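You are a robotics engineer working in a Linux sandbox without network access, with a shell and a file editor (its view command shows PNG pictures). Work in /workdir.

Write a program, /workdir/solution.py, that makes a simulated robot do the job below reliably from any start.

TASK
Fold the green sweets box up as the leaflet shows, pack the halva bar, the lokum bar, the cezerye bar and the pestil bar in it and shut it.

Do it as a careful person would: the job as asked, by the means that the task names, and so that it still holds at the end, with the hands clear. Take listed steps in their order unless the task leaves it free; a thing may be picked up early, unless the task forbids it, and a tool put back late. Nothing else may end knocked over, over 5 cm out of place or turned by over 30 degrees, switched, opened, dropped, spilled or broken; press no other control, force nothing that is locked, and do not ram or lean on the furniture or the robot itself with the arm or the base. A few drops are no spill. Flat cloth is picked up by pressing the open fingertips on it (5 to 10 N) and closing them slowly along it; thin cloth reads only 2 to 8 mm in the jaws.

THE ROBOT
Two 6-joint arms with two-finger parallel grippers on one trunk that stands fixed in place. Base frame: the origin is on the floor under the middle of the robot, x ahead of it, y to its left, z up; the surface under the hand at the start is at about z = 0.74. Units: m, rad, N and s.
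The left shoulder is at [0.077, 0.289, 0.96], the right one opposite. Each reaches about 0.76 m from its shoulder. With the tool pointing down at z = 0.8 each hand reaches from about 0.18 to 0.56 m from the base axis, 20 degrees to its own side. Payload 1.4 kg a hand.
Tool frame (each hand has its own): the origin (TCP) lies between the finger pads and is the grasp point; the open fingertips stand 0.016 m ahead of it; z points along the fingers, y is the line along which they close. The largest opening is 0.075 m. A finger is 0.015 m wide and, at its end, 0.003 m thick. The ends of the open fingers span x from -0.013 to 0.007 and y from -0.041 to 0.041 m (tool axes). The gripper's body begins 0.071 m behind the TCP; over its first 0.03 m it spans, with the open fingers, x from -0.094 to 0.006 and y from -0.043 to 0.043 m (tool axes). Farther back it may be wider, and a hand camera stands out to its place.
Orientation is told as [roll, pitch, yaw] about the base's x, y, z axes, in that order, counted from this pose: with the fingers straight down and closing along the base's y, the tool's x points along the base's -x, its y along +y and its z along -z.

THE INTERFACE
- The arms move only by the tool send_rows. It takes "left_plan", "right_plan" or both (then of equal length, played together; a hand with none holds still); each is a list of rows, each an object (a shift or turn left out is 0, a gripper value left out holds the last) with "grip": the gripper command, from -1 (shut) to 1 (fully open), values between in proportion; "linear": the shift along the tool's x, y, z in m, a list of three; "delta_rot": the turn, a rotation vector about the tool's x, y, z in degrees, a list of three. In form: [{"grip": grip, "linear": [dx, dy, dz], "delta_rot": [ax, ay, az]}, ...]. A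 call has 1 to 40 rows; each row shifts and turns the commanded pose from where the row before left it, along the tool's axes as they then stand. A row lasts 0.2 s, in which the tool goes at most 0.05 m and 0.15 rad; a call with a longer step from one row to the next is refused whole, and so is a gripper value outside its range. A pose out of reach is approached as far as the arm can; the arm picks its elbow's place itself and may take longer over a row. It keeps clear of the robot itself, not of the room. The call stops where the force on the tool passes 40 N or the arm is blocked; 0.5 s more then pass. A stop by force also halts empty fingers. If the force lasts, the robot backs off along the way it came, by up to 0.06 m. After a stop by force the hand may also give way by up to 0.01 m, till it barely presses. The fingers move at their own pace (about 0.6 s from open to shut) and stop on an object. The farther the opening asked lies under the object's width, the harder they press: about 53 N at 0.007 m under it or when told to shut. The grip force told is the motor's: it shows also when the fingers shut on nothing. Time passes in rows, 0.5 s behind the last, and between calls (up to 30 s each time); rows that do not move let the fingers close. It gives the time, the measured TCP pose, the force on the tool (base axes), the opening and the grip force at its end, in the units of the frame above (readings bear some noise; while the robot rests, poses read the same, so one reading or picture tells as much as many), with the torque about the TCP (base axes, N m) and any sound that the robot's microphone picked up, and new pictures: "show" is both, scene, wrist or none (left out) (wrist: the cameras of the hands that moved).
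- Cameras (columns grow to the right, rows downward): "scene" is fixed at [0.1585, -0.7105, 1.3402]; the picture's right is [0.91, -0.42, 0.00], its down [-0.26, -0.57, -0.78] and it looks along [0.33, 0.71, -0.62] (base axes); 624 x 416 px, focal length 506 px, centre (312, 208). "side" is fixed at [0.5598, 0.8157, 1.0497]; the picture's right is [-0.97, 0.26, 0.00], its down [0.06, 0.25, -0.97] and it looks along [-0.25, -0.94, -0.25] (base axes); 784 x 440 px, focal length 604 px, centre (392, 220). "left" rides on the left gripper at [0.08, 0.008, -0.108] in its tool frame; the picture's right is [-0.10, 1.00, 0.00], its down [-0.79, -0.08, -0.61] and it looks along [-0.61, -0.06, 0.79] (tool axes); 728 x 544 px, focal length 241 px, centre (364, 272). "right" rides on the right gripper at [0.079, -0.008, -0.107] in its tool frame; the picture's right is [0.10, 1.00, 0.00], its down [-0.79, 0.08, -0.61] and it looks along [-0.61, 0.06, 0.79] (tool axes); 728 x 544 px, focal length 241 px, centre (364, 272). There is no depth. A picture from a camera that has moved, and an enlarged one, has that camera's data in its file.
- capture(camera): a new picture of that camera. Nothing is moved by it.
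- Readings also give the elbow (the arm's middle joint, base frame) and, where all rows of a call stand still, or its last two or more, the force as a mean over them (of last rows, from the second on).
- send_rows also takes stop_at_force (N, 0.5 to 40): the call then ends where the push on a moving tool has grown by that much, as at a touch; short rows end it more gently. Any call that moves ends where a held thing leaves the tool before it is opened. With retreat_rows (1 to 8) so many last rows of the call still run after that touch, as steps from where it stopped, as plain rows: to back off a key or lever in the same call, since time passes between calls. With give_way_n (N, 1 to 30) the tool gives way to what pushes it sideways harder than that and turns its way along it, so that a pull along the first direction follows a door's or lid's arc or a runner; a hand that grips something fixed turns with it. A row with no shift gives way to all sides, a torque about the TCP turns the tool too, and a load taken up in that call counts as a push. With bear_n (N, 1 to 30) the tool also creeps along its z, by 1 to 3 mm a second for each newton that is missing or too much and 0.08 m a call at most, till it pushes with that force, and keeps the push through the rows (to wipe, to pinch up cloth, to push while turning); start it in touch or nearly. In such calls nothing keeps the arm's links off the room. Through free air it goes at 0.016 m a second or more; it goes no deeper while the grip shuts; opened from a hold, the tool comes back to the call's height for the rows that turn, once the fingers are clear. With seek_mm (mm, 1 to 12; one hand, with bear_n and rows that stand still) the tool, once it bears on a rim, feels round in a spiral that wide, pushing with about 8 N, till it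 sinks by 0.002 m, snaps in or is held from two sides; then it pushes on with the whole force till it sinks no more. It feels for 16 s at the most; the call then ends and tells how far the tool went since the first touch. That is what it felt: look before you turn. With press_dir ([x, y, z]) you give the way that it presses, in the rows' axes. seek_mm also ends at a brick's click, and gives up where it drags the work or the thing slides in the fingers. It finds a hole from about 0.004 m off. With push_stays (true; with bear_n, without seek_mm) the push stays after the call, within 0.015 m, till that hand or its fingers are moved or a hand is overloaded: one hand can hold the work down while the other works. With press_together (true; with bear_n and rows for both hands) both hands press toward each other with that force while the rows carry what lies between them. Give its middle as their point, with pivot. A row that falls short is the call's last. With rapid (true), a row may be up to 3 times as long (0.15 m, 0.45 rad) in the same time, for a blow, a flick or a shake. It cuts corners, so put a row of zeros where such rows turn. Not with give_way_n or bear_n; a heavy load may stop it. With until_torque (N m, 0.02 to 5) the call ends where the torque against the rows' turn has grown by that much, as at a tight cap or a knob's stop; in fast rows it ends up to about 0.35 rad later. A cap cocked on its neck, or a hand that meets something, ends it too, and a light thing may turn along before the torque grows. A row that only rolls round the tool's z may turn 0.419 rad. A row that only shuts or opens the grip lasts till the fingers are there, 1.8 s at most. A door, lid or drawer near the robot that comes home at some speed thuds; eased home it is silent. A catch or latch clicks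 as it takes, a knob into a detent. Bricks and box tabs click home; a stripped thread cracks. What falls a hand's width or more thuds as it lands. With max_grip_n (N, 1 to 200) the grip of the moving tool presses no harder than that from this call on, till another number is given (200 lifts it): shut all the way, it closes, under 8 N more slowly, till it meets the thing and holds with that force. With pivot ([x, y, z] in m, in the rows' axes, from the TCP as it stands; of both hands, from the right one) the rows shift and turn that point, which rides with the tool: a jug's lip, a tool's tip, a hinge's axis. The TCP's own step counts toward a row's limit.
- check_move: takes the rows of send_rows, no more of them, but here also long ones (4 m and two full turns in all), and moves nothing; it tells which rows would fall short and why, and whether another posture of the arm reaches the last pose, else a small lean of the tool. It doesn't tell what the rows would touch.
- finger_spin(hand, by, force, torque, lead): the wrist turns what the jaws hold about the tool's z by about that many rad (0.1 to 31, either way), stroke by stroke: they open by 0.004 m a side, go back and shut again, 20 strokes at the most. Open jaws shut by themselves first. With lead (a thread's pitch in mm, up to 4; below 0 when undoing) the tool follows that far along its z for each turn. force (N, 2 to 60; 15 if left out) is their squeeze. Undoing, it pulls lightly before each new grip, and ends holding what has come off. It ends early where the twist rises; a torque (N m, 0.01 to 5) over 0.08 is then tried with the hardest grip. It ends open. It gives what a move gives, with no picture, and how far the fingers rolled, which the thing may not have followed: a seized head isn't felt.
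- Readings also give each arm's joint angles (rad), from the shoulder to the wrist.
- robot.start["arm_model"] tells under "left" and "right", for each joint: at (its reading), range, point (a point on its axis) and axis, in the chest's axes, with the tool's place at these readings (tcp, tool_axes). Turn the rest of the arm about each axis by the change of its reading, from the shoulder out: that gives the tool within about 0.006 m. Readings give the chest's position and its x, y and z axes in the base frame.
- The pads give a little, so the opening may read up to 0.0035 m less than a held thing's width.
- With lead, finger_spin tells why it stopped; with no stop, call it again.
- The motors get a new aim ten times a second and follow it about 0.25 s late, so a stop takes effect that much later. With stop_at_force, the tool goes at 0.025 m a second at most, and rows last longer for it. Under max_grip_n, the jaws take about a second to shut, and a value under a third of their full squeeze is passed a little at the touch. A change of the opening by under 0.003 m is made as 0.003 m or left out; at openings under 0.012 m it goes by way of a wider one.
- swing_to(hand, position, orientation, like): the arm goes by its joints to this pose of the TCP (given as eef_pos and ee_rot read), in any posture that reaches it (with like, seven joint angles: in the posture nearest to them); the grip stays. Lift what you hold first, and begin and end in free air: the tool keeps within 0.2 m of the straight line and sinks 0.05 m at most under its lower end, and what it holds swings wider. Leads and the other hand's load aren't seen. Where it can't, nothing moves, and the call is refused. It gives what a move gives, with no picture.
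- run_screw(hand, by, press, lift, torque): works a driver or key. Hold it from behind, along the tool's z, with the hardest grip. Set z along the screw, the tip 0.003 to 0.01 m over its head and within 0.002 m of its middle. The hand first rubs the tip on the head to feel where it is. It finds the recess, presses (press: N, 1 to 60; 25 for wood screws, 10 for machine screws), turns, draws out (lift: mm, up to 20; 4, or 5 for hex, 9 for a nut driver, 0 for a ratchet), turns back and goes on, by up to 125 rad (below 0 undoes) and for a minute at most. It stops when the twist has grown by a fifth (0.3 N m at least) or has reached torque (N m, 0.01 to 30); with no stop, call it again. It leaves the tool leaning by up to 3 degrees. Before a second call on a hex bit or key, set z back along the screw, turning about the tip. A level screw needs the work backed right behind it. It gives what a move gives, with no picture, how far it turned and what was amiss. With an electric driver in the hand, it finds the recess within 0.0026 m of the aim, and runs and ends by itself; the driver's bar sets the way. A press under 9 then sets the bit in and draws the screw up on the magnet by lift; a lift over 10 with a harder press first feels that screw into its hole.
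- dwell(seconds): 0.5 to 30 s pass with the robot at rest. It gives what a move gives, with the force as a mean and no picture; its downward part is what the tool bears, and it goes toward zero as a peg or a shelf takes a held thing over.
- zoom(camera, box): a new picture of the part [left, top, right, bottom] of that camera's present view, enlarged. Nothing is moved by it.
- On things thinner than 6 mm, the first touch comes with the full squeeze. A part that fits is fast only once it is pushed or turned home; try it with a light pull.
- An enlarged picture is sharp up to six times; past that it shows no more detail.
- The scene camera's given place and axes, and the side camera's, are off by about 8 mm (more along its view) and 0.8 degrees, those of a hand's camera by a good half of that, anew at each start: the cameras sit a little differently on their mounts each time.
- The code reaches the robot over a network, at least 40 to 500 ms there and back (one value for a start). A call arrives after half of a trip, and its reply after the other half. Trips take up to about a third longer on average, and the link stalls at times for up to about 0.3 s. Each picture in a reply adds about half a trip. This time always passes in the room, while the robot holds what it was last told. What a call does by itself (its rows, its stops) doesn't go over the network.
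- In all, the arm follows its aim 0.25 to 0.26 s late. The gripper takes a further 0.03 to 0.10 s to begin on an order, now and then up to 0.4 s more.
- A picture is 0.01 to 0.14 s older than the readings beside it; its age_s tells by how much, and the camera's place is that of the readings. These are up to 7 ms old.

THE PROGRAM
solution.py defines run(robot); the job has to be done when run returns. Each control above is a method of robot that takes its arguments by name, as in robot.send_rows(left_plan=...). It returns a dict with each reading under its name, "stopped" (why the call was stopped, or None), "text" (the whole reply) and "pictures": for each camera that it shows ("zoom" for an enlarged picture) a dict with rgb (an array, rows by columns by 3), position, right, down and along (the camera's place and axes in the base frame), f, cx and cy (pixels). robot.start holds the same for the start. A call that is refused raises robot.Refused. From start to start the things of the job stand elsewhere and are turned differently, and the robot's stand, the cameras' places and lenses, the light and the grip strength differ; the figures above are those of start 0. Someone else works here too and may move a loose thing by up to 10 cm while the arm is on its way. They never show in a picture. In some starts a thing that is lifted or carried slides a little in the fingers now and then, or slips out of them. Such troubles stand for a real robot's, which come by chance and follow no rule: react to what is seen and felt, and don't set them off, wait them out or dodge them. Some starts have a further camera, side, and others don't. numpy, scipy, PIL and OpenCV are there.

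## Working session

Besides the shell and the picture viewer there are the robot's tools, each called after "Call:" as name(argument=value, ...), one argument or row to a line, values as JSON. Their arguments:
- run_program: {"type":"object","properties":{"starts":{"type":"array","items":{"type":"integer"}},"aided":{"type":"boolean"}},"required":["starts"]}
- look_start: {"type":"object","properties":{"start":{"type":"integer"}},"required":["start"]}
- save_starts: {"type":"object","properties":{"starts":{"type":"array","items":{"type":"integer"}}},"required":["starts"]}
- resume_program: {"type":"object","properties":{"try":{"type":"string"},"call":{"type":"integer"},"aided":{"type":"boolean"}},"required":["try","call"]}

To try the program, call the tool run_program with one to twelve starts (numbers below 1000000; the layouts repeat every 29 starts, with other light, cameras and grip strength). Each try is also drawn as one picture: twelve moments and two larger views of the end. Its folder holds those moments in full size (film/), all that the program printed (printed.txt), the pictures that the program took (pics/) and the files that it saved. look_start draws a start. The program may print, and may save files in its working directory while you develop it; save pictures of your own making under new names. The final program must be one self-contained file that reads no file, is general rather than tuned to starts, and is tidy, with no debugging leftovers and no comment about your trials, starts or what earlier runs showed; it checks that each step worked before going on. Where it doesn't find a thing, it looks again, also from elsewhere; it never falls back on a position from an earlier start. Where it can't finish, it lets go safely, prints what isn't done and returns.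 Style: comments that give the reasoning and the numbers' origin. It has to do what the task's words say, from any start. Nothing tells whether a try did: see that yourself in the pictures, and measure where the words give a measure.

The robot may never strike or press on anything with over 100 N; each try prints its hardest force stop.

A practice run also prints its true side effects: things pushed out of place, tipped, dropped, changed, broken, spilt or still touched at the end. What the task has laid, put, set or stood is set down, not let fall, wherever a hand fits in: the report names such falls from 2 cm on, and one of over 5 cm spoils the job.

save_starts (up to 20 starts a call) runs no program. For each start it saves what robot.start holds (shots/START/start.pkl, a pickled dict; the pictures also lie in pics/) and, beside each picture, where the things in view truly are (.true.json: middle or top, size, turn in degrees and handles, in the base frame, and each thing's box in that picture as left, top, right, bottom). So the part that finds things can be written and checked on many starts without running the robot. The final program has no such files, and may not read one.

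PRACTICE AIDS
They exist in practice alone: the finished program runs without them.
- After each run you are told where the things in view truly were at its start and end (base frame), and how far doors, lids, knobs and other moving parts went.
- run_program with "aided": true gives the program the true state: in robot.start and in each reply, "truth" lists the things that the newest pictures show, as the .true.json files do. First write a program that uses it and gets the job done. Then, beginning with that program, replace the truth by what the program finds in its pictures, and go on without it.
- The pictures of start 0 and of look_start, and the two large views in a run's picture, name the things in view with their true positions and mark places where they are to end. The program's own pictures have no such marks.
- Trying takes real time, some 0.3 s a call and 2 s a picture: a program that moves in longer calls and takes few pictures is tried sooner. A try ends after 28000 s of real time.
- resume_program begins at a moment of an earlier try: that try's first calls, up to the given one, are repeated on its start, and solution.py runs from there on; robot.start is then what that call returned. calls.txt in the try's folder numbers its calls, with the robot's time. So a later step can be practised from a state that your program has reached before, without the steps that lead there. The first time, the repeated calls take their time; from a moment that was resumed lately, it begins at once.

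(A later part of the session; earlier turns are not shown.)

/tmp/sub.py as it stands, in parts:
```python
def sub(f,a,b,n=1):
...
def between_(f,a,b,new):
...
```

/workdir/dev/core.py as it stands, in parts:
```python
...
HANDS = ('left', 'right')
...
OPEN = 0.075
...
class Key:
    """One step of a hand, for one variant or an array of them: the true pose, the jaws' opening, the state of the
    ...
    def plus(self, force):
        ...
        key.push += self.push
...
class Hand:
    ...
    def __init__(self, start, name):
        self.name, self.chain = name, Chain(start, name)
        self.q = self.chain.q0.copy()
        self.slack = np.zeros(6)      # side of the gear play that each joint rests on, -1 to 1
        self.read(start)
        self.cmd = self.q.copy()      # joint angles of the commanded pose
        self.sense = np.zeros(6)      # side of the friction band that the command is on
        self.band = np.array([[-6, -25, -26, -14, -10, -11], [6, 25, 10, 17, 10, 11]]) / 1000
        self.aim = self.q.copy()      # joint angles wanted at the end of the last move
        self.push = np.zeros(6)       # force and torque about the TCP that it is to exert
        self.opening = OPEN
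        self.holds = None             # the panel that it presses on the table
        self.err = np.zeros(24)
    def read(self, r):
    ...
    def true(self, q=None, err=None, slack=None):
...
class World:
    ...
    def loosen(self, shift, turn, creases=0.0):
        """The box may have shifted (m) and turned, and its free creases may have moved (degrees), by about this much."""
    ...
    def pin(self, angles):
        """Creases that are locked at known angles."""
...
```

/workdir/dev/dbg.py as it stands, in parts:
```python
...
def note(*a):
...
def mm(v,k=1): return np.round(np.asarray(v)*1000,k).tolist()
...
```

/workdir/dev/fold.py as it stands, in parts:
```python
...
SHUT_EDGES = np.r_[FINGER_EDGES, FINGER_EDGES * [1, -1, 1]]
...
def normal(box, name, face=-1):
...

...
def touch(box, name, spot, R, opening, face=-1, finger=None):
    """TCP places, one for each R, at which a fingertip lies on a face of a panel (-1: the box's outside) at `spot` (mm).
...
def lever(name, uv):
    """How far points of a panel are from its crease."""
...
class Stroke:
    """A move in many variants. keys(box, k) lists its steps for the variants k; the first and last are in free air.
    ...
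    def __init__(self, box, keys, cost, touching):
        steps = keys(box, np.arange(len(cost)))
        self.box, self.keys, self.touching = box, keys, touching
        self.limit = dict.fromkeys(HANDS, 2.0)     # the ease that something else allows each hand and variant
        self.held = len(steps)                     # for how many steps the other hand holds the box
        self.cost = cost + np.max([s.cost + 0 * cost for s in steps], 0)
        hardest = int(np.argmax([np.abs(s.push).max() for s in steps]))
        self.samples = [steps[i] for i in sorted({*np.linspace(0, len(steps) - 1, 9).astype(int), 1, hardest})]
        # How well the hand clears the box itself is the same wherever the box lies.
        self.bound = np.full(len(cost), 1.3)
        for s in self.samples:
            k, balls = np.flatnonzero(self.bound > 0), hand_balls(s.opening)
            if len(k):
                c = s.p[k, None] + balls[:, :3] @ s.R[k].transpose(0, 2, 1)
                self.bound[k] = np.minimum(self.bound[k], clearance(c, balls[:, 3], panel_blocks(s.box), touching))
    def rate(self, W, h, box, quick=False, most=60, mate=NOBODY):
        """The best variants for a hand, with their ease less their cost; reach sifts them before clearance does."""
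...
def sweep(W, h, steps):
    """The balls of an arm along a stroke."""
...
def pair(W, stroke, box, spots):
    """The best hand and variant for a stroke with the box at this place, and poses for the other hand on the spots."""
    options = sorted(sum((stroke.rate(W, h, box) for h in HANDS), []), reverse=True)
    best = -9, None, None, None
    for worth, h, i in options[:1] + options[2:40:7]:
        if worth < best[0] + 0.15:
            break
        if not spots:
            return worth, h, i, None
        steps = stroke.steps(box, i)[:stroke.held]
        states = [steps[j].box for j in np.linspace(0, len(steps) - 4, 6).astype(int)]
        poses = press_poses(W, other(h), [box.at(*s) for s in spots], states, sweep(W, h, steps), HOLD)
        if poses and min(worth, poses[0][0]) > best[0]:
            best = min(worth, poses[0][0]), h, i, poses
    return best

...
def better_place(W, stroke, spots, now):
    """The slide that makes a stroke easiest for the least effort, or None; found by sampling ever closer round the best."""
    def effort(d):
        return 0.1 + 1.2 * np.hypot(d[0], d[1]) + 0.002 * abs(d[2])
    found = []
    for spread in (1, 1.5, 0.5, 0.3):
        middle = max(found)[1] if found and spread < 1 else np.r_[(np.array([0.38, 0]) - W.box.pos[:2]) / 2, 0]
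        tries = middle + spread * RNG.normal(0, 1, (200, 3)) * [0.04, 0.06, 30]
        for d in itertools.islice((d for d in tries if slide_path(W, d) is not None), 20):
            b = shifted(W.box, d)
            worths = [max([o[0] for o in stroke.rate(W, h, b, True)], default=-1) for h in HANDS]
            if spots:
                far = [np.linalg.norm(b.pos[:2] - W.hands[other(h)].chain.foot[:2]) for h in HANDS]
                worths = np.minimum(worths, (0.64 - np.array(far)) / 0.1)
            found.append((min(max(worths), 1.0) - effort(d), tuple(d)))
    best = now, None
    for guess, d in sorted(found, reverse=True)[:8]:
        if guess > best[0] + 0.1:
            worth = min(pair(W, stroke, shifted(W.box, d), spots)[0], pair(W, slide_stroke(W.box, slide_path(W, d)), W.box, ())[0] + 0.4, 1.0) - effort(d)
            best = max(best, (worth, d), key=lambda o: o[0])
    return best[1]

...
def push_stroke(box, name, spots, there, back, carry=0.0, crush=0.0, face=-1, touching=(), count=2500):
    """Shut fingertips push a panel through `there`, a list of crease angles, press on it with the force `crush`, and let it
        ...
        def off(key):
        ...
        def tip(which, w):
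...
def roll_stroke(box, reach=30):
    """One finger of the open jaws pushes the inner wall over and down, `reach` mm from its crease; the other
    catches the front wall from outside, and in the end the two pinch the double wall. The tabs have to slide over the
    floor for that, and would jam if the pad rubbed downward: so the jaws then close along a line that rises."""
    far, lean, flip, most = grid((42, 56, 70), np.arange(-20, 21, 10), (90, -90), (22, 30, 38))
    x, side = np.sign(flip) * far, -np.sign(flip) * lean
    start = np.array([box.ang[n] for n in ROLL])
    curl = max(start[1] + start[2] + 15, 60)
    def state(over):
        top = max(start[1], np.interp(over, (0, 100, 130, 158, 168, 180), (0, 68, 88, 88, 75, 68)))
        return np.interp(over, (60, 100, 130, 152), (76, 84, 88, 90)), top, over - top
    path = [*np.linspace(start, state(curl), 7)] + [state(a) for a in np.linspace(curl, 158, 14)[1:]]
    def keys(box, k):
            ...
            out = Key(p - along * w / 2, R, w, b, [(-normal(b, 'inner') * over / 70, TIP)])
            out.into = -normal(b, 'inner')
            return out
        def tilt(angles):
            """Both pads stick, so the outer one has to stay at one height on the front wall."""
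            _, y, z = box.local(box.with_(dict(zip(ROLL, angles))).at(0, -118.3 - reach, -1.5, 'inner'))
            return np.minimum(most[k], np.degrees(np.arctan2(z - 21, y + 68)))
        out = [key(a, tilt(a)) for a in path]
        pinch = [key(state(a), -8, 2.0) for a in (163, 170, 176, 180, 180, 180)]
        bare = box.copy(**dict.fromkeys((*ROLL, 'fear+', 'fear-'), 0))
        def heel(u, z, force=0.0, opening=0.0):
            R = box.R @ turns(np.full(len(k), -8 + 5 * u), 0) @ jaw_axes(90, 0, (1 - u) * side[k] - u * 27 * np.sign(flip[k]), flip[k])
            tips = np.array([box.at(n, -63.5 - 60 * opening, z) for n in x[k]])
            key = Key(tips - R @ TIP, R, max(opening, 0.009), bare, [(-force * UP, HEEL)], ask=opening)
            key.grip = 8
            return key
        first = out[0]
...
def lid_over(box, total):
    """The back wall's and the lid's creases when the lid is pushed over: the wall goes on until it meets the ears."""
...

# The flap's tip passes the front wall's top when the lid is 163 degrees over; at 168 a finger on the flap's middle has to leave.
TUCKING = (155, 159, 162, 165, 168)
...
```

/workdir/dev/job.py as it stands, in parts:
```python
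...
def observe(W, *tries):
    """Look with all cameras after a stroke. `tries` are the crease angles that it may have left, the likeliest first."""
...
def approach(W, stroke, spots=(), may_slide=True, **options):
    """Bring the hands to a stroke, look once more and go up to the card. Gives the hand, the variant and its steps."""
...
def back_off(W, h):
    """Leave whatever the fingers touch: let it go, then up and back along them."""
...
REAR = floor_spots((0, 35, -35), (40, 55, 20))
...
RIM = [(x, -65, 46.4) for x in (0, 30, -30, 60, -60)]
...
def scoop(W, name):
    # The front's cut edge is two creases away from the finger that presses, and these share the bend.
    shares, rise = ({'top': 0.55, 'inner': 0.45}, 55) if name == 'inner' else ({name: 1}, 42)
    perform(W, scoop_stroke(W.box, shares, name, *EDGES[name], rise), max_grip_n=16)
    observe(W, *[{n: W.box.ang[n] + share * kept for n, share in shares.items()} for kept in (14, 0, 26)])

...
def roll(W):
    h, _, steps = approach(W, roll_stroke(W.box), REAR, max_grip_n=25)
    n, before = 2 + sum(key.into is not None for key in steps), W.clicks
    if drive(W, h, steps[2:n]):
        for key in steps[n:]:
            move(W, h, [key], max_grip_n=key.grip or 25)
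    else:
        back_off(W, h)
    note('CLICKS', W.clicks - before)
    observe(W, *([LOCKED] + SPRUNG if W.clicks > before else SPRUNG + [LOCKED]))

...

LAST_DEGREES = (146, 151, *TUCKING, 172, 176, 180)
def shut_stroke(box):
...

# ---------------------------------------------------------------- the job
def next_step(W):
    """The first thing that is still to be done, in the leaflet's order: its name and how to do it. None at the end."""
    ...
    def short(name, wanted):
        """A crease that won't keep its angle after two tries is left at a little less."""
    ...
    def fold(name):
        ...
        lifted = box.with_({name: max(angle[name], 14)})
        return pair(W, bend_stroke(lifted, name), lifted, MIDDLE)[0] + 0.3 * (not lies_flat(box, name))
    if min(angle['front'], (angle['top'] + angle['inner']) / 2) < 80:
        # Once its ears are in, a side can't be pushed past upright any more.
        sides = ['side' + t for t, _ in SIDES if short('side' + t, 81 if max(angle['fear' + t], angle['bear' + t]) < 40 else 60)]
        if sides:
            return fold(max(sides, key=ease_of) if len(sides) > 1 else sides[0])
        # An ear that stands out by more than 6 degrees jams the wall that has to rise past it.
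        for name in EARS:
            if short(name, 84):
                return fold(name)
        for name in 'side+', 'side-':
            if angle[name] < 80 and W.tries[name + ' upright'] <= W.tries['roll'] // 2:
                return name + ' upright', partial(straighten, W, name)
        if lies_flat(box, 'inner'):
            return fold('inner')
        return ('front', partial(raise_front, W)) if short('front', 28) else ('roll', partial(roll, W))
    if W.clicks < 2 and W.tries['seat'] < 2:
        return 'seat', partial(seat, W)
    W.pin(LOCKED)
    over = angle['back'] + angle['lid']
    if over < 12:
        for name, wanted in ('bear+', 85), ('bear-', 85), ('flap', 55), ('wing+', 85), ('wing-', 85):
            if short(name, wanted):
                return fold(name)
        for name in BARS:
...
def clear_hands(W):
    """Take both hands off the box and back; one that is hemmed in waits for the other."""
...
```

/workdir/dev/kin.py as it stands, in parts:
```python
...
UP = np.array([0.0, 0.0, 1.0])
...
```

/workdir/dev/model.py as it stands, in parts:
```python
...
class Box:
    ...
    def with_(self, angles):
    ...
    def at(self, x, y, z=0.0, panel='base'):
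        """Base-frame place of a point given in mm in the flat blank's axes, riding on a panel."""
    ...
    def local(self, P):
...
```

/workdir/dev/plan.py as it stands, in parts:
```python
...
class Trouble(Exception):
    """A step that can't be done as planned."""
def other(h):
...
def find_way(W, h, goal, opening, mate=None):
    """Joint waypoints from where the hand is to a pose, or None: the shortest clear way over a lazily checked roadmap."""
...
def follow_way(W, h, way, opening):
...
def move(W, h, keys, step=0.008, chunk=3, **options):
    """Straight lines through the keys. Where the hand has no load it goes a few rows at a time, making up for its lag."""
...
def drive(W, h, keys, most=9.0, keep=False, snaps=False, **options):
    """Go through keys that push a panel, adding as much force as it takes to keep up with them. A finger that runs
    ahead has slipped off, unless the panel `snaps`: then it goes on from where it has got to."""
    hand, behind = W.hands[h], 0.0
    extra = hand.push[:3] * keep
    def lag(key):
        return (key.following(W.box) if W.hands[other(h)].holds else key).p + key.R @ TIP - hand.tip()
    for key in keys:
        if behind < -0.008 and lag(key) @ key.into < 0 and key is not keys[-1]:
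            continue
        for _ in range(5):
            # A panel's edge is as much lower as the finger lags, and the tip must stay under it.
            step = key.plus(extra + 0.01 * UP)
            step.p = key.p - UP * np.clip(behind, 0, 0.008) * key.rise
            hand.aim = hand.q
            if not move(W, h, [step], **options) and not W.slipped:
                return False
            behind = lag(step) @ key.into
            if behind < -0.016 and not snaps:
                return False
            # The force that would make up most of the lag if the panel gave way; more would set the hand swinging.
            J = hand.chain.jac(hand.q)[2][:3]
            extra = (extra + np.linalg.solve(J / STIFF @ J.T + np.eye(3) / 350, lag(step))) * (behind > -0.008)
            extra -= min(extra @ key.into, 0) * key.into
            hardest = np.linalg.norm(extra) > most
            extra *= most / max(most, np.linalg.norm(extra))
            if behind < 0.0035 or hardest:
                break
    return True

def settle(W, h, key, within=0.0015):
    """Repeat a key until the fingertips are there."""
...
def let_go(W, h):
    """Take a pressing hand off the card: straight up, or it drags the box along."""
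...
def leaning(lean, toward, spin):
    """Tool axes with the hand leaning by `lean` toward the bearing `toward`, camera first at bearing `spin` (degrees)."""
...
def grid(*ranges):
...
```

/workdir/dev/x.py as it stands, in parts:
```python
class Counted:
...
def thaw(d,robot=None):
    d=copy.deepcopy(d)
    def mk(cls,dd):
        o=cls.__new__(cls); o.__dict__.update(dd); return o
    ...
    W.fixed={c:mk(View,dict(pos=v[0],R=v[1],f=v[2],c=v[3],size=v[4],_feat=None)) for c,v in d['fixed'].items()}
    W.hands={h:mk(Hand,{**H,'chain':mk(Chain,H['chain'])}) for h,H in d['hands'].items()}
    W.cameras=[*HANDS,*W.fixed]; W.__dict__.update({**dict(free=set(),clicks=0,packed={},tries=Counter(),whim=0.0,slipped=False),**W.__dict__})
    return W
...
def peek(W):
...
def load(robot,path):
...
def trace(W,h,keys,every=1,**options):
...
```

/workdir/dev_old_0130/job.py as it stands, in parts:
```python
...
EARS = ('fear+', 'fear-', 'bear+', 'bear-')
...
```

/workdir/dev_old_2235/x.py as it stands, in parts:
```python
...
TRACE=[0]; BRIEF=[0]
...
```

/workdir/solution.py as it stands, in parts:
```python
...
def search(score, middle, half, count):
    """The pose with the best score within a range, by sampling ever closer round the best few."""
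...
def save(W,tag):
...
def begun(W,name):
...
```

```bash
cd /workdir && cat > dev/sc.py <<'E'
import sys,pickle,numpy as np,re,glob
TIP=np.array([0,0,0.016]); rows=[]
for d in sorted(glob.glob('/workdir/runs/'+sys.argv[1])):
    try: f=open(d+'/trace.pkl','rb')
    except: continue
    R=[]
    while True:
        try: R.append(pickle.load(f))
        except EOFError: break
    st=[(m[0],int(m[1])) for m in re.findall(r'STEP (.*) call (\d+)',open(d+'/log.txt').read())]
    for (nm,a),(_,b) in zip(st,st[1:]):
        if 'edge' not in nm: continue
        name=nm.split()[0]; S=[r for r in R if a<r['n']<=b]
        for j,r in enumerate(S[:-2]):
            for h,H in r['hands'].items():
                if H['push'][2]<-24 and H['width']>0.03 and r['true']:
                    p,Q=H['pose']; bp,bR=r['box']; o=bR@np.array({'side+':(1,0,0),'wing+':(1,0,0),'side-':(-1,0,0),'wing-':(-1,0,0),'flap':(0,1,0),'inner':(0,-1,0)}[name])
                    s=np.sign(Q[:,1]@o); tilt=np.degrees(np.arcsin(s*Q[2,1])); lean=np.degrees(np.arcsin(Q[2,0]))
                    A=lambda q: (q['true'][2].get(name,np.nan)+(q['true'][2].get('top',np.nan) if name=='inner' else 0)) if q['true'] else np.nan
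                    pa,Qa=H['aim']; edge={'side':141.5,'wing':129.1,'flap':271,'inne':159.9}[name[:4]]
                    out=(p+Q@(TIP+[0,s*H['width']/2,0])-bp)
                    rad=np.degrees(np.arccos(abs(o[:2]@(p[:2]-[0.06,0.3 if h=='left' else -0.3]))/np.linalg.norm(p[:2]-[0.06,0.3 if h=='left' else -0.3])))
                    rows.append((A(S[j+2])-A(S[j-1]),d[-2:].strip('t'),name,h[0],f'a0 {A(S[j-1]):.0f} lean {lean:.0f} tilt {tilt:.1f} w{H["width"]*1000:.0f} out {out@o*1000-edge:.0f} z {out[2]*1000:.1f} rad {rad:.0f} slid {(r["true"][0]-S[j-1]["true"][0])@o*1000:.0f}'))
rows=[r for r in rows if r[4].startswith(('a0 0','a0 -0','a0 1 '))]
for r in sorted(rows,key=lambda r:np.nan_to_num(r[0],nan=99)): print(f'{r[0]:.0f}',*r[1:])
E
python3 dev/sc.py '086*'
```

```text
-0 23 side+ l a0 0 lean 8 tilt -1.2 w64 out 4 z -1.5 rad 63 slid 3
0 14 wing+ l a0 0 lean -24 tilt -1.9 w58 out -1 z -1.3 rad 23 slid 3
0 14 wing+ l a0 0 lean -24 tilt -1.6 w56 out -1 z -0.9 rad 23 slid 4
0 14 wing+ l a0 0 lean -24 tilt -1.9 w58 out -3 z -2.3 rad 23 slid 3
0 14 wing+ l a0 0 lean -24 tilt -1.9 w57 out -3 z -2.0 rad 23 slid 3
0 23 side+ l a0 0 lean 8 tilt -1.2 w61 out 4 z -1.8 rad 63 slid 4
0 23 side+ l a0 0 lean 8 tilt -1.3 w62 out 4 z -1.8 rad 64 slid 3
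1 12 wing- l a0 0 lean 15 tilt -3.4 w68 out 0 z -2.5 rad 38 slid 0
1 7 inner r a0 0 lean -22 tilt -1.7 w63 out 4 z -4.8 rad 89 slid 4
4 14 inner r a0 -0 lean -21 tilt -1.5 w61 out 4 z -4.7 rad 57 slid 4
5 7 side- r a0 0 lean -1 tilt -1.1 w61 out 4 z -2.3 rad 12 slid 1
6 7 inner r a0 1 lean -22 tilt -1.8 w63 out 4 z -1.8 rad 89 slid 5
6 28 side+ l a0 0 lean -32 tilt -2.6 w61 out -2 z -4.2 rad 37 slid 4
7 1 inner r a0 -0 lean -21 tilt -1.2 w60 out 5 z -5.6 rad 66 slid 4
7 12 inner r a0 0 lean -21 tilt -1.4 w61 out 5 z -5.3 rad 75 slid 4
8 17 inner r a0 -0 lean -22 tilt -1.0 w63 out 6 z -3.2 rad 62 slid 4
8 12 wing- l a0 1 lean 16 tilt -3.4 w67 out 1 z -2.0 rad 37 slid 1
8 23 inner l a0 -0 lean -22 tilt -1.6 w62 out 4 z -3.7 rad 84 slid 4
9 3 inner r a0 0 lean -22 tilt -1.5 w60 out 4 z -4.6 rad 89 slid 5
10 14 side+ r a0 0 lean -32 tilt -2.6 w60 out -4 z -2.0 rad 37 slid 3
10 28 flap l a0 0 lean -23 tilt -2.3 w60 out 0 z -3.5 rad 65 slid 4
10 17 side+ l a0 0 lean -9 tilt -2.4 w61 out -2 z -3.7 rad 37 slid 3
11 1 side+ l a0 0 lean -24 tilt -2.3 w62 out -0 z -2.0 rad 37 slid 4
11 12 side+ l a0 0 lean -31 tilt -2.1 w59 out -1 z -1.9 rad 34 slid 4
11 28 wing- l a0 0 lean 7 tilt -4.2 w65 out -0 z -3.7 rad 84 slid 0
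11 14 flap l a0 0 lean -7 tilt -1.9 w62 out 3 z -2.3 rad 89 slid 5
11 28 inner r a0 -0 lean -27 tilt -1.7 w64 out 4 z -9.3 rad 81 slid 4
12 3 wing- l a0 0 lean 9 tilt -1.5 w62 out 3 z 0.2 rad 47 slid 3
12 1 side- l a0 0 lean -6 tilt -1.9 w66 out 5 z -1.8 rad 67 slid 3
12 12 flap l a0 0 lean 0 tilt -2.0 w62 out 3 z -1.9 rad 73 slid 3
12 1 flap l a0 0 lean -0 tilt -2.3 w62 out 2 z -2.1 rad 84 slid 4
12 28 side- l a0 0 lean -30 tilt -0.8 w65 out 6 z -2.7 rad 32 slid 2
12 3 side- l a0 0 lean 0 tilt -2.0 w65 out 4 z -3.4 rad 86 slid 4
12 3 side+ l a0 0 lean -0 tilt -2.5 w65 out 1 z -2.6 rad 59 slid 3
12 23 side- l a0 0 lean -1 tilt -3.0 w66 out -2 z -3.1 rad 34 slid 1
12 3 flap l a0 0 lean 0 tilt -2.0 w62 out 2 z -1.7 rad 66 slid 3
12 12 wing+ l a0 0 lean -1 tilt -2.4 w62 out -2 z -4.6 rad 20 slid 1
12 1 wing- l a0 0 lean 9 tilt -1.4 w64 out 5 z -0.7 rad 41 slid 2
13 1 wing+ l a0 0 lean -0 tilt -2.2 w62 out -0 z -4.2 rad 1 slid 1
13 28 wing+ l a0 0 lean -1 tilt -2.4 w62 out -2 z -5.8 rad 11 slid 1
13 12 side- l a0 0 lean 1 tilt -4.5 w67 out -1 z -5.4 rad 59 slid 0
13 7 side+ r a0 0 lean -1 tilt -2.5 w64 out -1 z -4.4 rad 7 slid 3
13 3 wing+ l a0 0 lean -1 tilt -2.2 w65 out 2 z -1.9 rad 26 slid 3
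13 14 side- r a0 0 lean -7 tilt -2.3 w66 out 3 z -2.8 rad 63 slid 2
13 17 side- l a0 0 lean 1 tilt -1.7 w64 out 5 z -2.9 rad 61 slid 3
14 23 side+ l a0 0 lean 15 tilt -1.4 w62 out 4 z -1.5 rad 65 slid 4
```

```bash
cd /workdir && python3 dev/st.py 086_start7,086_start23,086_start1,086_start12,086_start28,086_start3,086_start14,086_start17 '(ear.|wing.|flap|side.) #' | awk '/^==/{print; next} {n=$2; c[n]++; if($3!="#1:"){ if(prev!="") print prev; print; prev=""} else prev=$0}' | cut -c1-130
```

```text
== 086_start7
37 side- #1: r0.75 > bear- -10 fear- -11 side- 81
102 side- #2: r0.96 > bear- -22 fear- -20 side- 83
316 bear- #1: S r1.21 S r1.21 l0.99 > bear+ 89 bear- 88
711 fear+ #2: N-9 <TROUBLE out of reach> > fear+ 80 inner 39 top 67 !top 67/53 inner 39/54 fear+ 80/88 fear- 101/88
719 fear+ #3: N-9 <TROUBLE out of reach> > fear+ 79 inner 34 top 71 !top 71/53 inner 34/54 fear+ 79/88 fear- 102/88
725 fear+ #4: N-9 <TROUBLE out of reach> > fear+ 79 inner 30 !top 74/53 inner 30/54 fear+ 79/88 fear- 103/88
== 086_start23
132 side+ #1: S l1.11 r0.77 > side+ 16
189 side+ #2: l0.77 > bear- -16 fear+ -5 side+ 75
236 side+ #3: l0.95 > bear+ -15 fear+ -17 side+ 80
348 bear+ #1: S l1.21 S l1.21 S l1.21 N-9 <TROUBLE out of reach> > bear+ -16 side+ 83
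412 bear+ #2: N-9 <TROUBLE out of reach> > bear+ -16
418 bear+ #3: N-9 <TROUBLE out of reach> > bear+ -16
424 bear+ #4: S l1.13 S l1.11 r0.78 > bear+ 93 side+ 77
508 bear- #1: r0.92 > bear- 92
744 fear- #2: N-9 <TROUBLE out of reach> > fear- 82 inner 44 top 52
== 086_start1
27 side- #1: r0.83 > side- 10
68 side- #2: r0.64 > bear- -8 fear- -9 side- 80
139 side- #3: r1.04 > bear- -27 fear- -29 side- 86
416 bear- #1: l0.9 > bear- 91
754 bear+ #2: l0.89 > bear+ 74 fear- 90
790 bear+ #3: l0.89 > bear+ 94
1020 wing- #1: S r1.18 l0.91 > flap 68 wing- 46
1092 wing- #2: l0.94 > wing- 54
1127 wing- #3: l0.88 > wing- 89
== 086_start12
103 side- #1: S l0.96 S l0.95 r0.85 > bear- -5 fear- -6 side- 76
190 side- #2: l0.92 > bear- -17 fear- -19 side- 82
369 bear- #1: l0.88 > bear- 90
653 fear+ #2: N-9 <TROUBLE out of reach> > fear+ 81 front 54 side+ 87 !inner 44/51
661 fear+ #3: N-9 <TROUBLE out of reach> > fear+ 83 inner 49 top 55
927 wing- #1: S r1.19 l0.76 > wing- 38
1001 wing- #2: l0.78 > wing- 86
1135 wing- #3: l0.93 > wing- 91
== 086_start28
24 side- #1: l0.72 > side- 77 !fear- 3/-5
74 side- #2: l0.97 > bear- -13 fear- -2 side- 81 !fear- -2/-16
283 fear- #1: N-9 <TROUBLE out of reach> > bear- -12 fear- -16
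291 fear- #2: S l1.07 S l1.17 r1.03 > fear- 89 side- 78
848 wing+ #1: S l1.16 l0.89 > wing+ 53
914 wing+ #2: l1.03 > wing+ 89
979 wing- #1: S l1.12 r0.95 > wing- 47
1045 wing- #2: r1.07 > wing- 91
== 086_start3
114 side- #1: r0.58 > side- 48
159 side- #2: r0.67 > bear- -18 fear- -16 side- 84
760 wing- #1: S r1.21 l0.76 > wing- 47
834 wing- #2: r1.01 > wing- 91
== 086_start14
24 side- #1: l0.84 > side- 43
72 side- #2: l1.03 > bear- -11 fear- -10 side- 81
== 086_start17
40 side- #1: r0.61 > side- 45
87 side- #2: r0.72 > bear- -10 fear- -10 side- 81
```

```bash
cd /workdir && python3 dev/tr.py 086_start28 1012 1044 r wing-,lid 2 | cut -c1-90; python3 dev/tr.py 086_start3 124 156 r side- 2 | cut -c1-90;  python3 dev/tr.py 086_start12 965 999 l wing- 2 | cut -c1-90
```

```text
1012 tip -132,184,4 lag 4,1,0 P 4,0,0  | 19 0 mv 0,0 z 5,3,-8 x -2,-8,-5
1014 tip -131,184,4 lag 4,0,0 P 5,0,-1  | 17 0 mv 0,0 
1016 tip -132,185,3 lag 5,0,0 P 6,0,-1  | 16 0 mv 0,0 
1018 tip -131,184,3 lag 5,1,1 P 8,1,-2  | 16 0 mv 0,0 
1020 tip -131,183,3 lag 8,2,3 P 9,1,-3  | 16 0 mv 0,0 
1022 tip -131,184,3 lag 7,1,0 P 11,1,-4  | 16 0 mv 1,1 
1024 tip -132,183,3 lag 14,2,5 P 11,1,-4  | 15 0 mv 1,1 
1026 tip -133,183,3 lag 20,1,12 P 10,1,-3  | 15 0 mv 2,0 
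1028 tip -129,185,14 lag 24,0,8 P 9,1,-2  | 32 0 mv 3,1 
1030 tip -80,186,23 lag 0,-1,0 P 0,0,0  | 59 0 mv 4,0 
1032 tip -74,185,19 lag 0,0,-1 P 0,0,0  | 59 0 mv 4,0 
1034 tip -70,186,14 lag 0,-1,-1 P 0,0,0  | 59 0 mv 4,0 
1036 tip -69,185,14 lag -1,0,-1 P 0,0,0  | 59 0 mv 4,0 z 3,3,-9 x -4,-8,-4
1038 tip -92,185,24 lag 3,0,4 P 0,0,0  | 57 0 mv 4,0 
1040 tip -117,181,33 lag 2,-1,2 P 0,0,0  | 45 0 mv 4,0 
124 tip -152,-1,2 lag 1,1,0 P 0,0,0  | 12 mv 0,0 z 0,4,-9 x 0,9,4
126 tip -141,0,5 lag -3,-1,-3 P 4,0,0  | 12 mv 0,1 
128 tip -141,0,8 lag -1,-1,1 P 4,0,-1  | 15 mv 0,1 
130 tip -138,0,14 lag 3,-1,2 P 4,-1,0  | 24 mv 0,1 
132 tip -137,1,17 lag 6,-1,-2 P 5,-1,1  | 28 mv 1,0 
134 tip -137,1,16 lag 6,0,-1 P 6,-1,0  | 28 mv 1,0 
136 tip -136,1,17 lag 9,-1,2 P 6,-1,-1  | 29 mv 1,0 
138 tip -139,0,16 lag 8,0,0 P 8,-1,-1  | 26 mv 4,0 
140 tip -140,-1,17 lag 6,1,1 P 9,-1,-1  | 26 mv 8,0 
142 tip -138,-1,21 lag 9,1,-1 P 10,-1,-1  | 32 mv 8,0 
144 tip -142,-2,24 lag 12,2,1 P 10,0,-2  | 35 mv 14,-1 
146 tip -135,-2,32 lag 17,2,-2 P 9,0,-1  | 48 mv 14,-1 
148 tip -82,-2,27 lag -4,2,-2 P 0,0,0  | 58 mv 14,-1 z 0,4,-9 x 0,9,4
150 tip -84,2,25 lag -1,-1,-1 P 0,0,-1  | 58 mv 14,-1 
152 tip -105,-5,28 lag -4,5,6 P 0,0,0  | 58 mv 14,-1 
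154 tip -132,-5,42 lag -3,1,1 P 0,0,0  | 47 mv 14,-1 
965 tip -129,186,2 lag 2,-1,2 P 5,0,0  | 9 mv 0,0 z 3,0,-10 x 1,10,1
967 tip -127,187,4 lag 3,-4,1 P 5,0,0  | 13 mv 0,1 
969 tip -127,187,5 lag 2,-3,1 P 6,0,0  | 14 mv 1,1 
971 tip -126,187,9 lag 1,-3,0 P 7,-1,1  | 20 mv 3,1 
973 tip -126,187,11 lag 3,-3,1 P 7,-1,1  | 25 mv 5,1 
975 tip -126,188,14 lag 4,-3,2 P 7,-2,1  | 29 mv 8,0 
977 tip -128,187,14 lag 3,-1,0 P 8,-2,1  | 30 mv 12,0 
979 tip -127,186,18 lag 2,-1,0 P 8,-2,1  | 35 mv 16,-1 
981 tip -125,187,19 lag 3,-1,0 P 8,-2,1  | 39 mv 18,-2 
983 tip -123,188,22 lag 3,-1,0 P 7,-2,0  | 45 mv 20,-2 
985 tip -88,178,37 lag -24,9,-10 P 8,-2,0  | 101 mv 20,-2 
987 tip -94,187,22 lag 1,0,0 P 0,0,0  | 48 mv 20,-2 
989 tip -87,188,16 lag -1,-1,-1 P 0,0,-1  | 48 mv 20,-2 z 3,0,-10 x 1,10,1
991 tip -86,186,11 lag 0,1,0 P 0,-1,-1  | 48 mv 20,-2 
993 tip -90,189,13 lag 0,-1,2 P 0,0,0  | 48 mv 20,-2 
995 tip -116,189,24 lag -1,-2,-1 P 0,0,0  | 41 mv 20,-2 
997 tip -137,187,56 lag 0,-1,1 P 0,0,0  | 37 mv 20,-2 
```

```bash
cd /workdir && cp -r dev dev_old_0240 && cat /tmp/sub.py && cat dev/mk.sh dev/off.py dev/feas.py
```

```text
def sub(f,a,b,n=1):
    f='/workdir/dev/'+f; s=open(f).read(); assert s.count(a)>=1,(f,a); open(f,'w').write(s.replace(a,b) if n==0 else s.replace(a,b,n))
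def between_(f,a,b,new):
    f='/workdir/dev/'+f; s=open(f).read(); i=s.index(a); j=s.index(b,i) if b else len(s); open(f,'w').write(s[:i]+new+s[j:])
#!/bin/bash
cd /workdir; cat dev/base.py dev/model.py dev/kin.py dev/core.py dev/plan.py dev/eye.py dev/see.py dev/fold.py dev/job.py dev/dbg.py dev/x.py "$@" > /workdir/solution.py
import os,sys,pickle
os.makedirs('/tmp/off',exist_ok=True); _cwd=os.getcwd(); os.chdir('/tmp/off')
exec(''.join(open('/workdir/dev/'+f).read() for f in('base.py','model.py','kin.py','core.py','plan.py','eye.py','see.py','fold.py','job.py','dbg.py','x.py')))
os.chdir(_cwd)
class Fake:
    def __init__(s,n): s.start=pickle.load(open(f'/workdir/shots/{n}/start.pkl','rb'))
def why(W,h,s,touching=(),mate=None):
    """binding constraints for one key"""
    hand=W.hands[h]; out={}
    depth=np.r_[TIP[2]-hand_balls(s.opening)[:,2],[1]*(3+ARM_BALLS)]; margin=np.clip(0.003+0.1*depth,0,0.012)
    for told in (0,1):
        p,R=hand.told(s.p[None],s.R[None],s.push[None]) if told else (s.p[None],s.R[None])
        q,room,j=hand.chain.ik(p,R); out['room%d'%told]=float(((room+0.02)/0.05 if told else (room-0.03)/0.2)[0]),int(np.argmin(np.minimum(q-hand.chain.lo,hand.chain.hi-q)))
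        c,r=arm_balls(p,R,j,s.opening)
        g=np.where(depth>0.02+told,c[...,2]-r-TABLE-CARD,1)[0]/margin; out['table%d'%told]=g.min(),g.argmin()
        for name,b in (TRUNK if told else {**TRUNK,**W.things,**panel_blocks(s.box or W.box)}).items():
            counts=depth>0.045 if name in touching else depth<1 if name==h else True
            g=np.where(counts,block_gap(c,r,b)-(0.003 if told else -0.004*(name in TRUNK)),1)[0]/margin; out[name+str(told)]=g.min(),g.argmin()
    return ' '.join(f'{k}:{v[0]:.2f}#{v[1]}' for k,v in sorted(out.items(),key=lambda kv:kv[1][0])[:2])
def diag(W,st,n=3):
    keys=st.keys(W.box,np.arange(len(st.cost)))
    for h in HANDS:
        sc=np.array([ease(W,h,s.p,s.R,s.opening,s.box,NOBODY,st.touching,-9,s.push) for s in keys[::2]+keys[-1:]])
        for i in np.argsort(st.cost-sc.min(0))[:n]:
            j=sc[:,i].argmin(); s=(st.steps(W.box,i)[::2]+st.steps(W.box,i)[-1:])[j]
            print(h,i,round(sc[j,i],2),'cost',round(st.cost[i],2),'key',2*j,'z',s.R[:,2].round(2),'x',s.R[:,0].round(2),why(W,h,s,st.touching))

import json,glob
def shot_truth(n): return sum([json.load(open(f))['things'] for f in glob.glob(f'/workdir/shots/{n}/pics/000_*.true.json')],[])

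def offline(W,verbose=True):
    """perfect tracking, no pictures; reports how near the commanded poses come"""
    g=globals(); W.stat=dict(calls=0,rows=0,looks=0,arm=9,trunk=9)
    def play(commands,opening=None,rest=2,**options):
        n=0
        for h,w in (opening or {}).items(): W.hands[h].opening=W.hands[h].width=np.atleast_1d(w)[-1]
        for h in opening or {}:
            if options.get('max_grip_n')==16 and W.hands[h].width==0: W.hands[h].width=0.06
        for h,c in commands.items():
            H=W.hands[h]; n=max(n,len(H.rows(c))); H.q=H.aim.copy()
            P,Q=H.chain.fk(np.array(c)); a,r=arm_balls(P,Q,H.chain.ik(P,Q)[2],H.opening); m=shape_of(W,other(h))
            gap=ball_gap(a,r,m[1],m[2]); tr=min(block_gap(a,r,b).min() for k,b in TRUNK.items() if k!=h)
            if hasattr(W,'out') and (gap.min()<0.002 or tr<0.0): W.out.append(f'NEAR({h[0]},{mm(gap.min(),0)},{mm(tr,0)})')
            if verbose and (gap.min()<0.006 or tr<0.002): print('   NEAR',h,'row',gap.argmin(),'of',len(gap),mm(gap.min()),'trunk',mm(tr))
            W.stat['arm']=min(W.stat['arm'],gap.min()); W.stat['trunk']=min(W.stat['trunk'],tr)
        W.stat['calls']+=1; W.stat['rows']+=n+rest
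        W.last={h+'_grip_force':0 for h in HANDS}; W.last['t']=0
        return True
    W.play=play; W.true=None
    def look(W,cams,*a,**k): W.stat['looks']+=len(cams)
    g['look']=look; g['truth_now']=g['save']=lambda *a,**k:None; g['note']=print if verbose else lambda *a:None
    Hand.learn=lambda s,b:None
    return W
exec(open('/workdir/dev/off.py').read())
LAY=pickle.load(open('/workdir/dev/lay.pkl','rb'))
def world(n,state=None):
    W=offline(thaw(state or LAY[n]),False); W.cur=''; g=globals(); bars={b:W.things[b] for b in BARS if b in W.things}; W.out=[]
    def look(W,cams,tries=({},)): W.box=W.box.with_(tries[0]); return []
    g['look']=look; g['snap']=lambda *a:[]
    g['find_bar']=lambda name,*a,**k:(bars[name],1.0)
    play=W.play
    def play2(commands,opening=None,rest=2,**o):
        r=play(commands,opening,rest,**o)
        for h in opening or {}:
            if o.get('max_grip_n')==6: W.hands[h].width=0.032
            elif W.hands[h].opening==0 and W.cur in BARS: W.hands[h].width=0.032
        if W.cur=='roll' and o.get('max_grip_n')==8: W.clicks+=1
        return r
    W.play=play2
    def set_down2(W,h,above,down,away):
        x=down.R[:,0]; bars[W.cur]=block([*(down.p+down.R@GRASP)[:2],TABLE+BAR[2]],BAR,Rz(np.degrees(np.arctan2(x[1],x[0])))); SD(W,h,above,down,away)
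    g['set_down']=set_down2
    def begun(W,name): W.cur=name; W.out.append('| '+name); W.states[name]=freeze2(W)
    W.states={}
    g['begun']=begun
    def note(*a):
        if a[0]=='READY': W.out.append(f'{a[1][0]}{a[3]}')
        elif a[0]=='SLIDE': W.out.append(f'S({a[2][0]*100:.0f},{a[2][1]*100:.0f},{a[2][2]:.0f})')
        elif a[0] in('TROUBLE','TUCK','out of reach'): W.out.append(' '.join(map(str,a[:2])))
        elif a[0]=='PACK': W.out.append(f'x{a[2]},{a[4]},{a[5]},{a[6]}')
    g['note']=note
    return W
SD=set_down
def freeze2(W):
    s=W.__dict__.pop('states'); d=freeze(W); W.states=s; return d
if __name__=='__main__':
    for n in map(int,sys.argv[1:]):
        W=world(n); t=time.process_time()
        try: work(W); clear_hands(W); r='OK'
        except Trouble as e: r='FAIL '+str(e)
        print(n,r,f'cpu {time.process_time()-t:.0f}',W.stat['calls'],mm(W.stat['arm'],0),mm(W.stat['trunk'],0),mm(W.box.pos[:2],0),round(W.box.yaw),' '.join(W.out),flush=True)
        pickle.dump(W.states,open(f'/tmp/off/states{n}.pkl','wb'))
```

```bash
cd /workdir && python3 - <<'E'
exec(open('/tmp/sub.py').read())
# drive keeps its extra force on the hand
sub('core.py',"        self.opening = OPEN\n        self.holds","        self.extra = np.zeros(3)      # the part of that force which makes up for a panel's resistance\n        self.opening = OPEN\n        self.holds")
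sub('plan.py',"    extra = hand.push[:3] * keep\n","    extra = hand.extra * keep\n")
sub('plan.py',"            extra *= most / max(most, np.linalg.norm(extra))\n","            extra = hand.extra = extra * most / max(most, np.linalg.norm(extra))\n")
sub('x.py',"W.hands={h:mk(Hand,{**H,","W.hands={h:mk(Hand,{'extra':np.zeros(3),**H,")
# roll
sub('fold.py',"np.arctan2(z - 21, y + 68)","np.arctan2(z - 16, y + 68)")
sub('fold.py',"pinch = [key(state(a), -8, 2.0) for a in (163, 170, 176, 180, 180, 180)]","pinch = [key(state(a), t, 2.0) for a, t in ((161, 4), (161, 4), (164, 0), (168, -4), (174, -8), (180, -12), (180, -12))]")
sub('fold.py',"np.full(len(k), -8 + 5 * u)","np.full(len(k), -6 + 3 * u)")
sub('fold.py',"""The tabs have to slide over the
    floor for that, and would jam if the pad rubbed downward: so the jaws then close along a line that rises.""","""The tabs have to slide over the
    floor for that, which lifts the inner wall by 2 or 3 mm: so the hand rocks by 16 degrees while it squeezes.""")
sub('job.py',"""            move(W, h, [key], max_grip_n=key.grip or 25)
""","""            # The double wall is 10 mm thick; while it gapes, pressing on it would only drive the tabs into the floor.
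            if W.hands[h].width < 0.015 or key.push[2] > -3:
                move(W, h, [key], max_grip_n=key.grip or 25)
""")
sub('job.py',"    if W.clicks < 2 and W.tries['seat'] < 2:","    if (W.clicks < 2 or angle['top'] < 81) and W.tries['seat'] < 2:")
sub('job.py',"""        for name in EARS:
            if short(name, 84):
                return fold(name)
""","""        for name in EARS:
            if name in W.free and short(name, 84) or W.tries[name] == 0:
                return fold(name)
""")
sub('job.py',"""    h, _, steps = approach(W, roll_stroke(W.box), REAR, max_grip_n=25)
""","""    h, _, steps = approach(W, roll_stroke(W.box), REAR, max_grip_n=25)
    W.pin({'fear+': 89, 'fear-': 89})
""")
sub('job.py',"shares, rise = ({'top': 0.55, 'inner': 0.45}, 55) if name == 'inner' else ({name: 1}, 42)","shares, rise = ({'top': 0.55, 'inner': 0.45}, 62) if name == 'inner' else ({name: 1}, 52)")
sub('job.py',"for kept in (14, 0, 26)]","for kept in (17, 0, 8, 28)]")
# tuck
between_('fold.py',"# The flap's tip passes","GRASP =",'''# The flap's tip passes the front wall's top when the lid is 163 degrees over, and clears it if it is bent by 98 degrees or more.
# The back wall gives way and the box may slide, so the finger goes 9 mm farther. At 167 it has to leave.
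TUCKING = (155, 155, 155, 155, 159, 162, 165, 167)
def tuck_stroke(box, bent=118):
    """Shut fingertips push the flap in until it is `bent` that far, and keep it so while the lid comes down."""
    x, lean, toward, spin = grid((0, 30, -30), (36, 44, 52), np.arange(-130, -49, 20), np.arange(0, 360, 15))
    R_all, loose = leaning(lean, toward, spin), min(box.ang['flap'], bent)
    def keys(box, k):
        def key(total, flap):
            R, b = box.R @ R_all[k], box.with_({'back': 90.5, 'lid': total - 90.5, 'flap': flap})
            p, uv = np.zeros((len(k), 3)), np.zeros((len(k), 2))
            for n in np.unique(x[k]):
                p[x[k] == n], uv[x[k] == n] = touch(b, 'flap', (n, 260), R[x[k] == n], 0.0)
            # The crease takes about 0.06 N there for each degree.
            out = Key(p, R, 0.0, b, [(-0.06 * (flap - loose + 6) * normal(b, 'flap'), TIP)])
            out.cost = 30 * np.maximum(0.019 - lever('flap', uv), 0)
            return out
        on = [key(*state) for state in zip(TUCKING[:1] + TUCKING, np.minimum(np.linspace(loose, 2 * bent - loose, 9), bent))]
        away = normal(on[0].box, 'flap')
        return ([on[0].off(d * away) for d in (0.025, 0.005)] + on[1:]
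                + [on[-1].off(z * UP - y * box.R[:, 1]) for y, z in ((0.008, 0.004), (0.016, 0.008), (0.03, 0.014), (0.06, 0.035))])
    return Stroke(box, keys, 0.002 * np.abs(toward + 90) + 0.002 * np.abs(x) + 0.004 * np.abs(lean - 45), ('flap', 'lid'))

''')
sub('fold.py',"        self.held = len(steps)                     # for how many steps the other hand holds the box\n","        self.held = len(steps)                     # for how many steps the other hand holds the box\n        self.helper = None                         # the stroke that it does after that\n")
sub('fold.py',"""        steps = stroke.steps(box, i)[:stroke.held]
        states""","""        steps = stroke.steps(box, i)
        if stroke.helper:
            worth = min(worth, max(stroke.helper.rate(W, other(h), box, mate=sweep(W, h, steps[stroke.held - 2:-5])), default=(-9,))[0])
        steps = steps[:stroke.held]
        states""")
sub('fold.py',"""            worths = [max([o[0] for o in stroke.rate(W, h, b, True)], default=-1) for h in HANDS]
""","""            worths = [max(stroke.rate(W, h, b, True), default=(-1,))[0] for h in HANDS]
            if stroke.helper:
                worths = np.minimum(worths, [max(stroke.helper.rate(W, other(h), b, True), default=(-1,))[0] for h in HANDS])
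""")
between_('job.py',"LAST_DEGREES =","# ---------------------------------------------------------------- the job",'''LAST_DEGREES = (146, 151, *TUCKING[3:], 170, 173, 176, 180)
def shut_stroke(box):
    total = box.ang['back'] + box.ang['lid']
    totals = [*np.linspace(total, 140, int(abs(140 - total) / 8) + 2), *LAST_DEGREES]
    stroke = push_stroke(box, 'lid', [(x, 168) for x in (0, 25, -25)], [lid_over(box, t) for t in totals], [])
    stroke.held, stroke.helper = stroke.held - len(LAST_DEGREES), tuck_stroke(box)
    return stroke

def tuck(W, h, lid, flap):
    """Hand h brings the lid down through the steps `lid` while the other one goes through `flap`."""
    hand, g = W.hands[h], other(h)
    def lid_against(total, force, most=7):
        # The finger on the lid takes the other's push, and presses enough for friction to carry that.
        key = lid[total].plus(-force * (W.box.R[:, 1] + 0.7 * UP))
        key.into = lid[total].into
        drive(W, h, [key], most, keep=True)
    drive(W, h, [lid[151], lid[155]])
    for key in flap[:2]:
        move(W, g, [key])
        settle(W, g, key)
    for total, key in zip(TUCKING, flap[2:]):
        move(W, g, [key])
        # A flap that has landed on the wall buckles from about 9 N.
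        lid_against(total, key.push[:3] @ W.box.R[:, 1], 5)
    note('  tucked lag', mm(W.box.R.T @ (lid[167].p + lid[167].R @ TIP - hand.tip()), 0), np.round(hand.push[:3], 1)); peek(W)
    for total, key in zip((170, 173, 176, 180), flap[-4:]):
        lid_against(total, 0)
        move(W, g, [key])

SHUT = {'back': 88, 'lid': 91, 'flap': 88}
def shut(W):
    """One hand pushes the lid over and down. The other holds the box at first, and then tucks the flap in."""
    stroke, was = shut_stroke(W.box), dict(W.box.ang)
    h, i, steps = approach(W, stroke, RIM)
    hand, g, n = W.hands[h], other(h), len(steps) - 2 - len(LAST_DEGREES)
    try:
        if not drive(W, h, steps[2:n + 1]):
            raise Trouble('the lid got away')
        W.box = W.box.with_(steps[n].box.ang)
        let_go(W, g)
        for worth, _, k in stroke.helper.rate(W, g, W.box, mate=sweep(W, h, steps[n:-5]))[:40:8]:
            first = stroke.helper.steps(W.box, k)[0]
            way = find_way(W, g, (first.p, first.R), 0.0)
            if way is not None:
                break
        else:
            raise Trouble('no way to the flap')
        note('TUCK', round(worth, 2), k)
        follow_way(W, g, way, 0.0)
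        W.loosen(0.008, 3)
        observe(W, {'back': 90, 'lid': 54, 'flap': was['flap']}, {'back': 84, 'lid': 54})
        # The finger lies on the lid, so whatever gap the two seem to have is an error that stays.
        p, R = hand.true()
        gap = ((p + SHUT_EDGES @ R.T - W.box.at(0, 170, -1.5, 'lid')) @ normal(W.box, 'lid')).min()
        note('MISS', mm(gap))
        lid = dict(zip(LAST_DEGREES, stroke.steps(W.box, i)[n:]))
        for key in lid.values():
            key.p = key.p - np.clip(gap, -0.006, 0.006) * key.into
        tuck(W, h, lid, tuck_stroke(W.box).steps(W.box, k))
        W.loosen(0.008, 3)
        observe(W, SHUT, {'back': 90, 'lid': 85, 'flap': 45}); peek(W)
        if W.box.ang['flap'] < 65:
            raise Trouble('the flap is outside')
        down = hand.key()
        down.opening = 0.0
        move(W, h, [down.off(0).plus(-f * UP) for f in (8, 13, 18, 12, 6, 1)])
        move(W, h, [down.off(z * UP) for z in (0.004, 0.008, 0.015, 0.03, 0.07)])
    except Trouble as trouble:
        note('TROUBLE', trouble)
        # The finger gives way to the lid as it springs back.
        let_go(W, g)
        move(W, h, [key.off(0) for key in steps[n:n - 7:-1]])
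        back_off(W, h)
    W.loosen(0.01, 4)
    observe(W, SHUT, *[{'back': b, 'lid': l, 'flap': f} for b, l, f in ((55, 54, was['flap']), (75, 58, 50), (52, 36, was['flap']), (88, 70, was['flap']), (47, 20, was['flap']))])

''')
E
cat > /tmp/t1.py <<'E'
exec(open('/workdir/dev/off.py').read())
for d,c in (('086_start1',1366),('086_start12',1327),('086_start3',1155),('086_start28',1400)):
    W=thaw(pickle.load(open(f'/workdir/runs/{d}/state_{c:04d}.pkl','rb'))[0]); t=time.process_time()
    st=shut_stroke(W.box); w,h,i,poses=pair(W,st,W.box,RIM)
    print(d,mm(W.box.pos,0),round(W.box.yaw),round(w,2),h,[ (g,[round(o[0],2) for o in st.helper.rate(W,g,W.box)[:40:10]]) for g in HANDS],round(time.process_time()-t,1))
    if h:
        k=st.helper.rate(W,other(h),W.box)[0][2]; S=st.helper.steps(W.box,k); print(' z',(S[0].R[:,2]@W.box.R).round(2),'x',(S[0].R[:,0]@W.box.R).round(2),[W.box.local(s.p+s.R@TIP).round()[1:].astype(int).tolist() for s in S])
    else:
        d=better_place(W,st,RIM,w); print(' slide',d,round(time.process_time()-t,1))
E
OMP_NUM_THREADS=1 python3 /tmp/t1.py
```

```text
086_start1 [418.0, -7.0, 743.0] -38 0.93 left [('left', [np.float64(0.91), np.float64(0.5), np.float64(0.4), np.float64(0.1)]), ('right', [np.float64(1.01), np.float64(0.94), np.float64(0.89), np.float64(0.86)])] 8.1
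 z [ 0.    0.69 -0.72] x [1. 0. 0.] [[-82, 97], [-68, 83], [-61, 77], [-57, 74], [-52, 72], [-47, 71], [-49, 64], [-50, 58], [-51, 52], [-51, 48], [-59, 52], [-67, 56], [-81, 62], [-111, 83]]
086_start12 [454.0, -28.0, 742.0] -11 0.93 left [('left', []), ('right', [np.float64(1.01), np.float64(0.91), np.float64(0.85), np.float64(0.8)])] 7.8
 z [-0.    0.69 -0.72] x [-1.  0.  0.] [[-82, 99], [-68, 84], [-61, 77], [-57, 74], [-52, 72], [-47, 71], [-49, 64], [-50, 58], [-51, 52], [-51, 48], [-59, 52], [-67, 56], [-81, 62], [-111, 83]]
086_start3 [392.0, -49.0, 743.0] -12 0.93 left [('left', []), ('right', [np.float64(1.01), np.float64(0.91), np.float64(0.85), np.float64(0.78)])] 7.5
 z [-0.    0.69 -0.72] x [-1.  0.  0.] [[-82, 98], [-68, 84], [-61, 77], [-57, 74], [-52, 72], [-47, 71], [-49, 64], [-50, 58], [-51, 52], [-51, 48], [-59, 52], [-67, 56], [-81, 62], [-111, 83]]
086_start28 [514.0, 38.0, 745.0] 51 -9 None [('left', []), ('right', [])] 5.5
 slide (np.float64(-0.02635026956791431), np.float64(0.001340193198828811), np.float64(-15.5940699370586)) 10.8
```

```bash
cd /workdir && grep -c "hand.extra" dev/plan.py && grep -n "def tuck\b\|def tuck(" dev/job.py && cat > dev/e56.py <<'E'
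def state_for(robot,cands):
    """dev: the saved state whose time is that of the resumed moment"""
    for d,c in cands:
        log=open(f'/workdir/runs/{d}/log.txt').read()
        t=int(re.search(rf'call {c} t (\d+)',log)[1])
        W=load(robot,f'/workdir/runs/{d}/state_{c:04d}.pkl')
        if all(np.linalg.norm(W.hands[h].p_read-robot.start[h+'_eef_pos'])<0.002 for h in HANDS): return W,d,c
    raise Exception('no state')
MOST_TRIES=4
def steps_until(W,stop,most):
    for _ in range(most):
        step=next_step(W)
        if step is None: return note('DONE')
        name,action=step
        if stop(name): return
        W.whim=0.05*W.tries[name]; W.tries[name]+=1; begun(W,name)
        try: action()
        except Trouble as e:
            note('TROUBLE',e); clear_hands(W); W.loosen(0.006,2,5); observe(W)
def run2(robot):
    W,d,c=state_for(robot,[('086_start1',1366),('086_start7',520),('086_start14',655),('086_start12',1327)])
    if c==520:
        W.tries['roll']=0
        steps_until(W,lambda n:n not in('roll','seat'),3)
    elif c==655:
        for n in range(1):
            TRACE[0]=1; scoop(W,'wing+'); TRACE[0]=0
    else:
        W.tries['shut']=0
        steps_until(W,lambda n:False,2); clear_hands(W); W.robot.dwell(seconds=10); peek(W)
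    save(W,'end')
E
dev/mk.sh dev/e56.py && python3 -c "import ast;ast.parse(open('/workdir/solution.py').read())" && sed -n '520,521p;655,656p' runs/086_start7/calls.txt | cut -c1-100; head -3 runs/086_start1/calls.txt | cut -c1-100
```

```text
2
298:def tuck(W, h, lid, flap):
520 924.3 s capture
521 929.3 s send_rows
655 1130.8 s send_rows
656 1132.1 s send_rows
1 0.1 s zoom
2 0.4 s zoom
3 3.8 s send_rows
```

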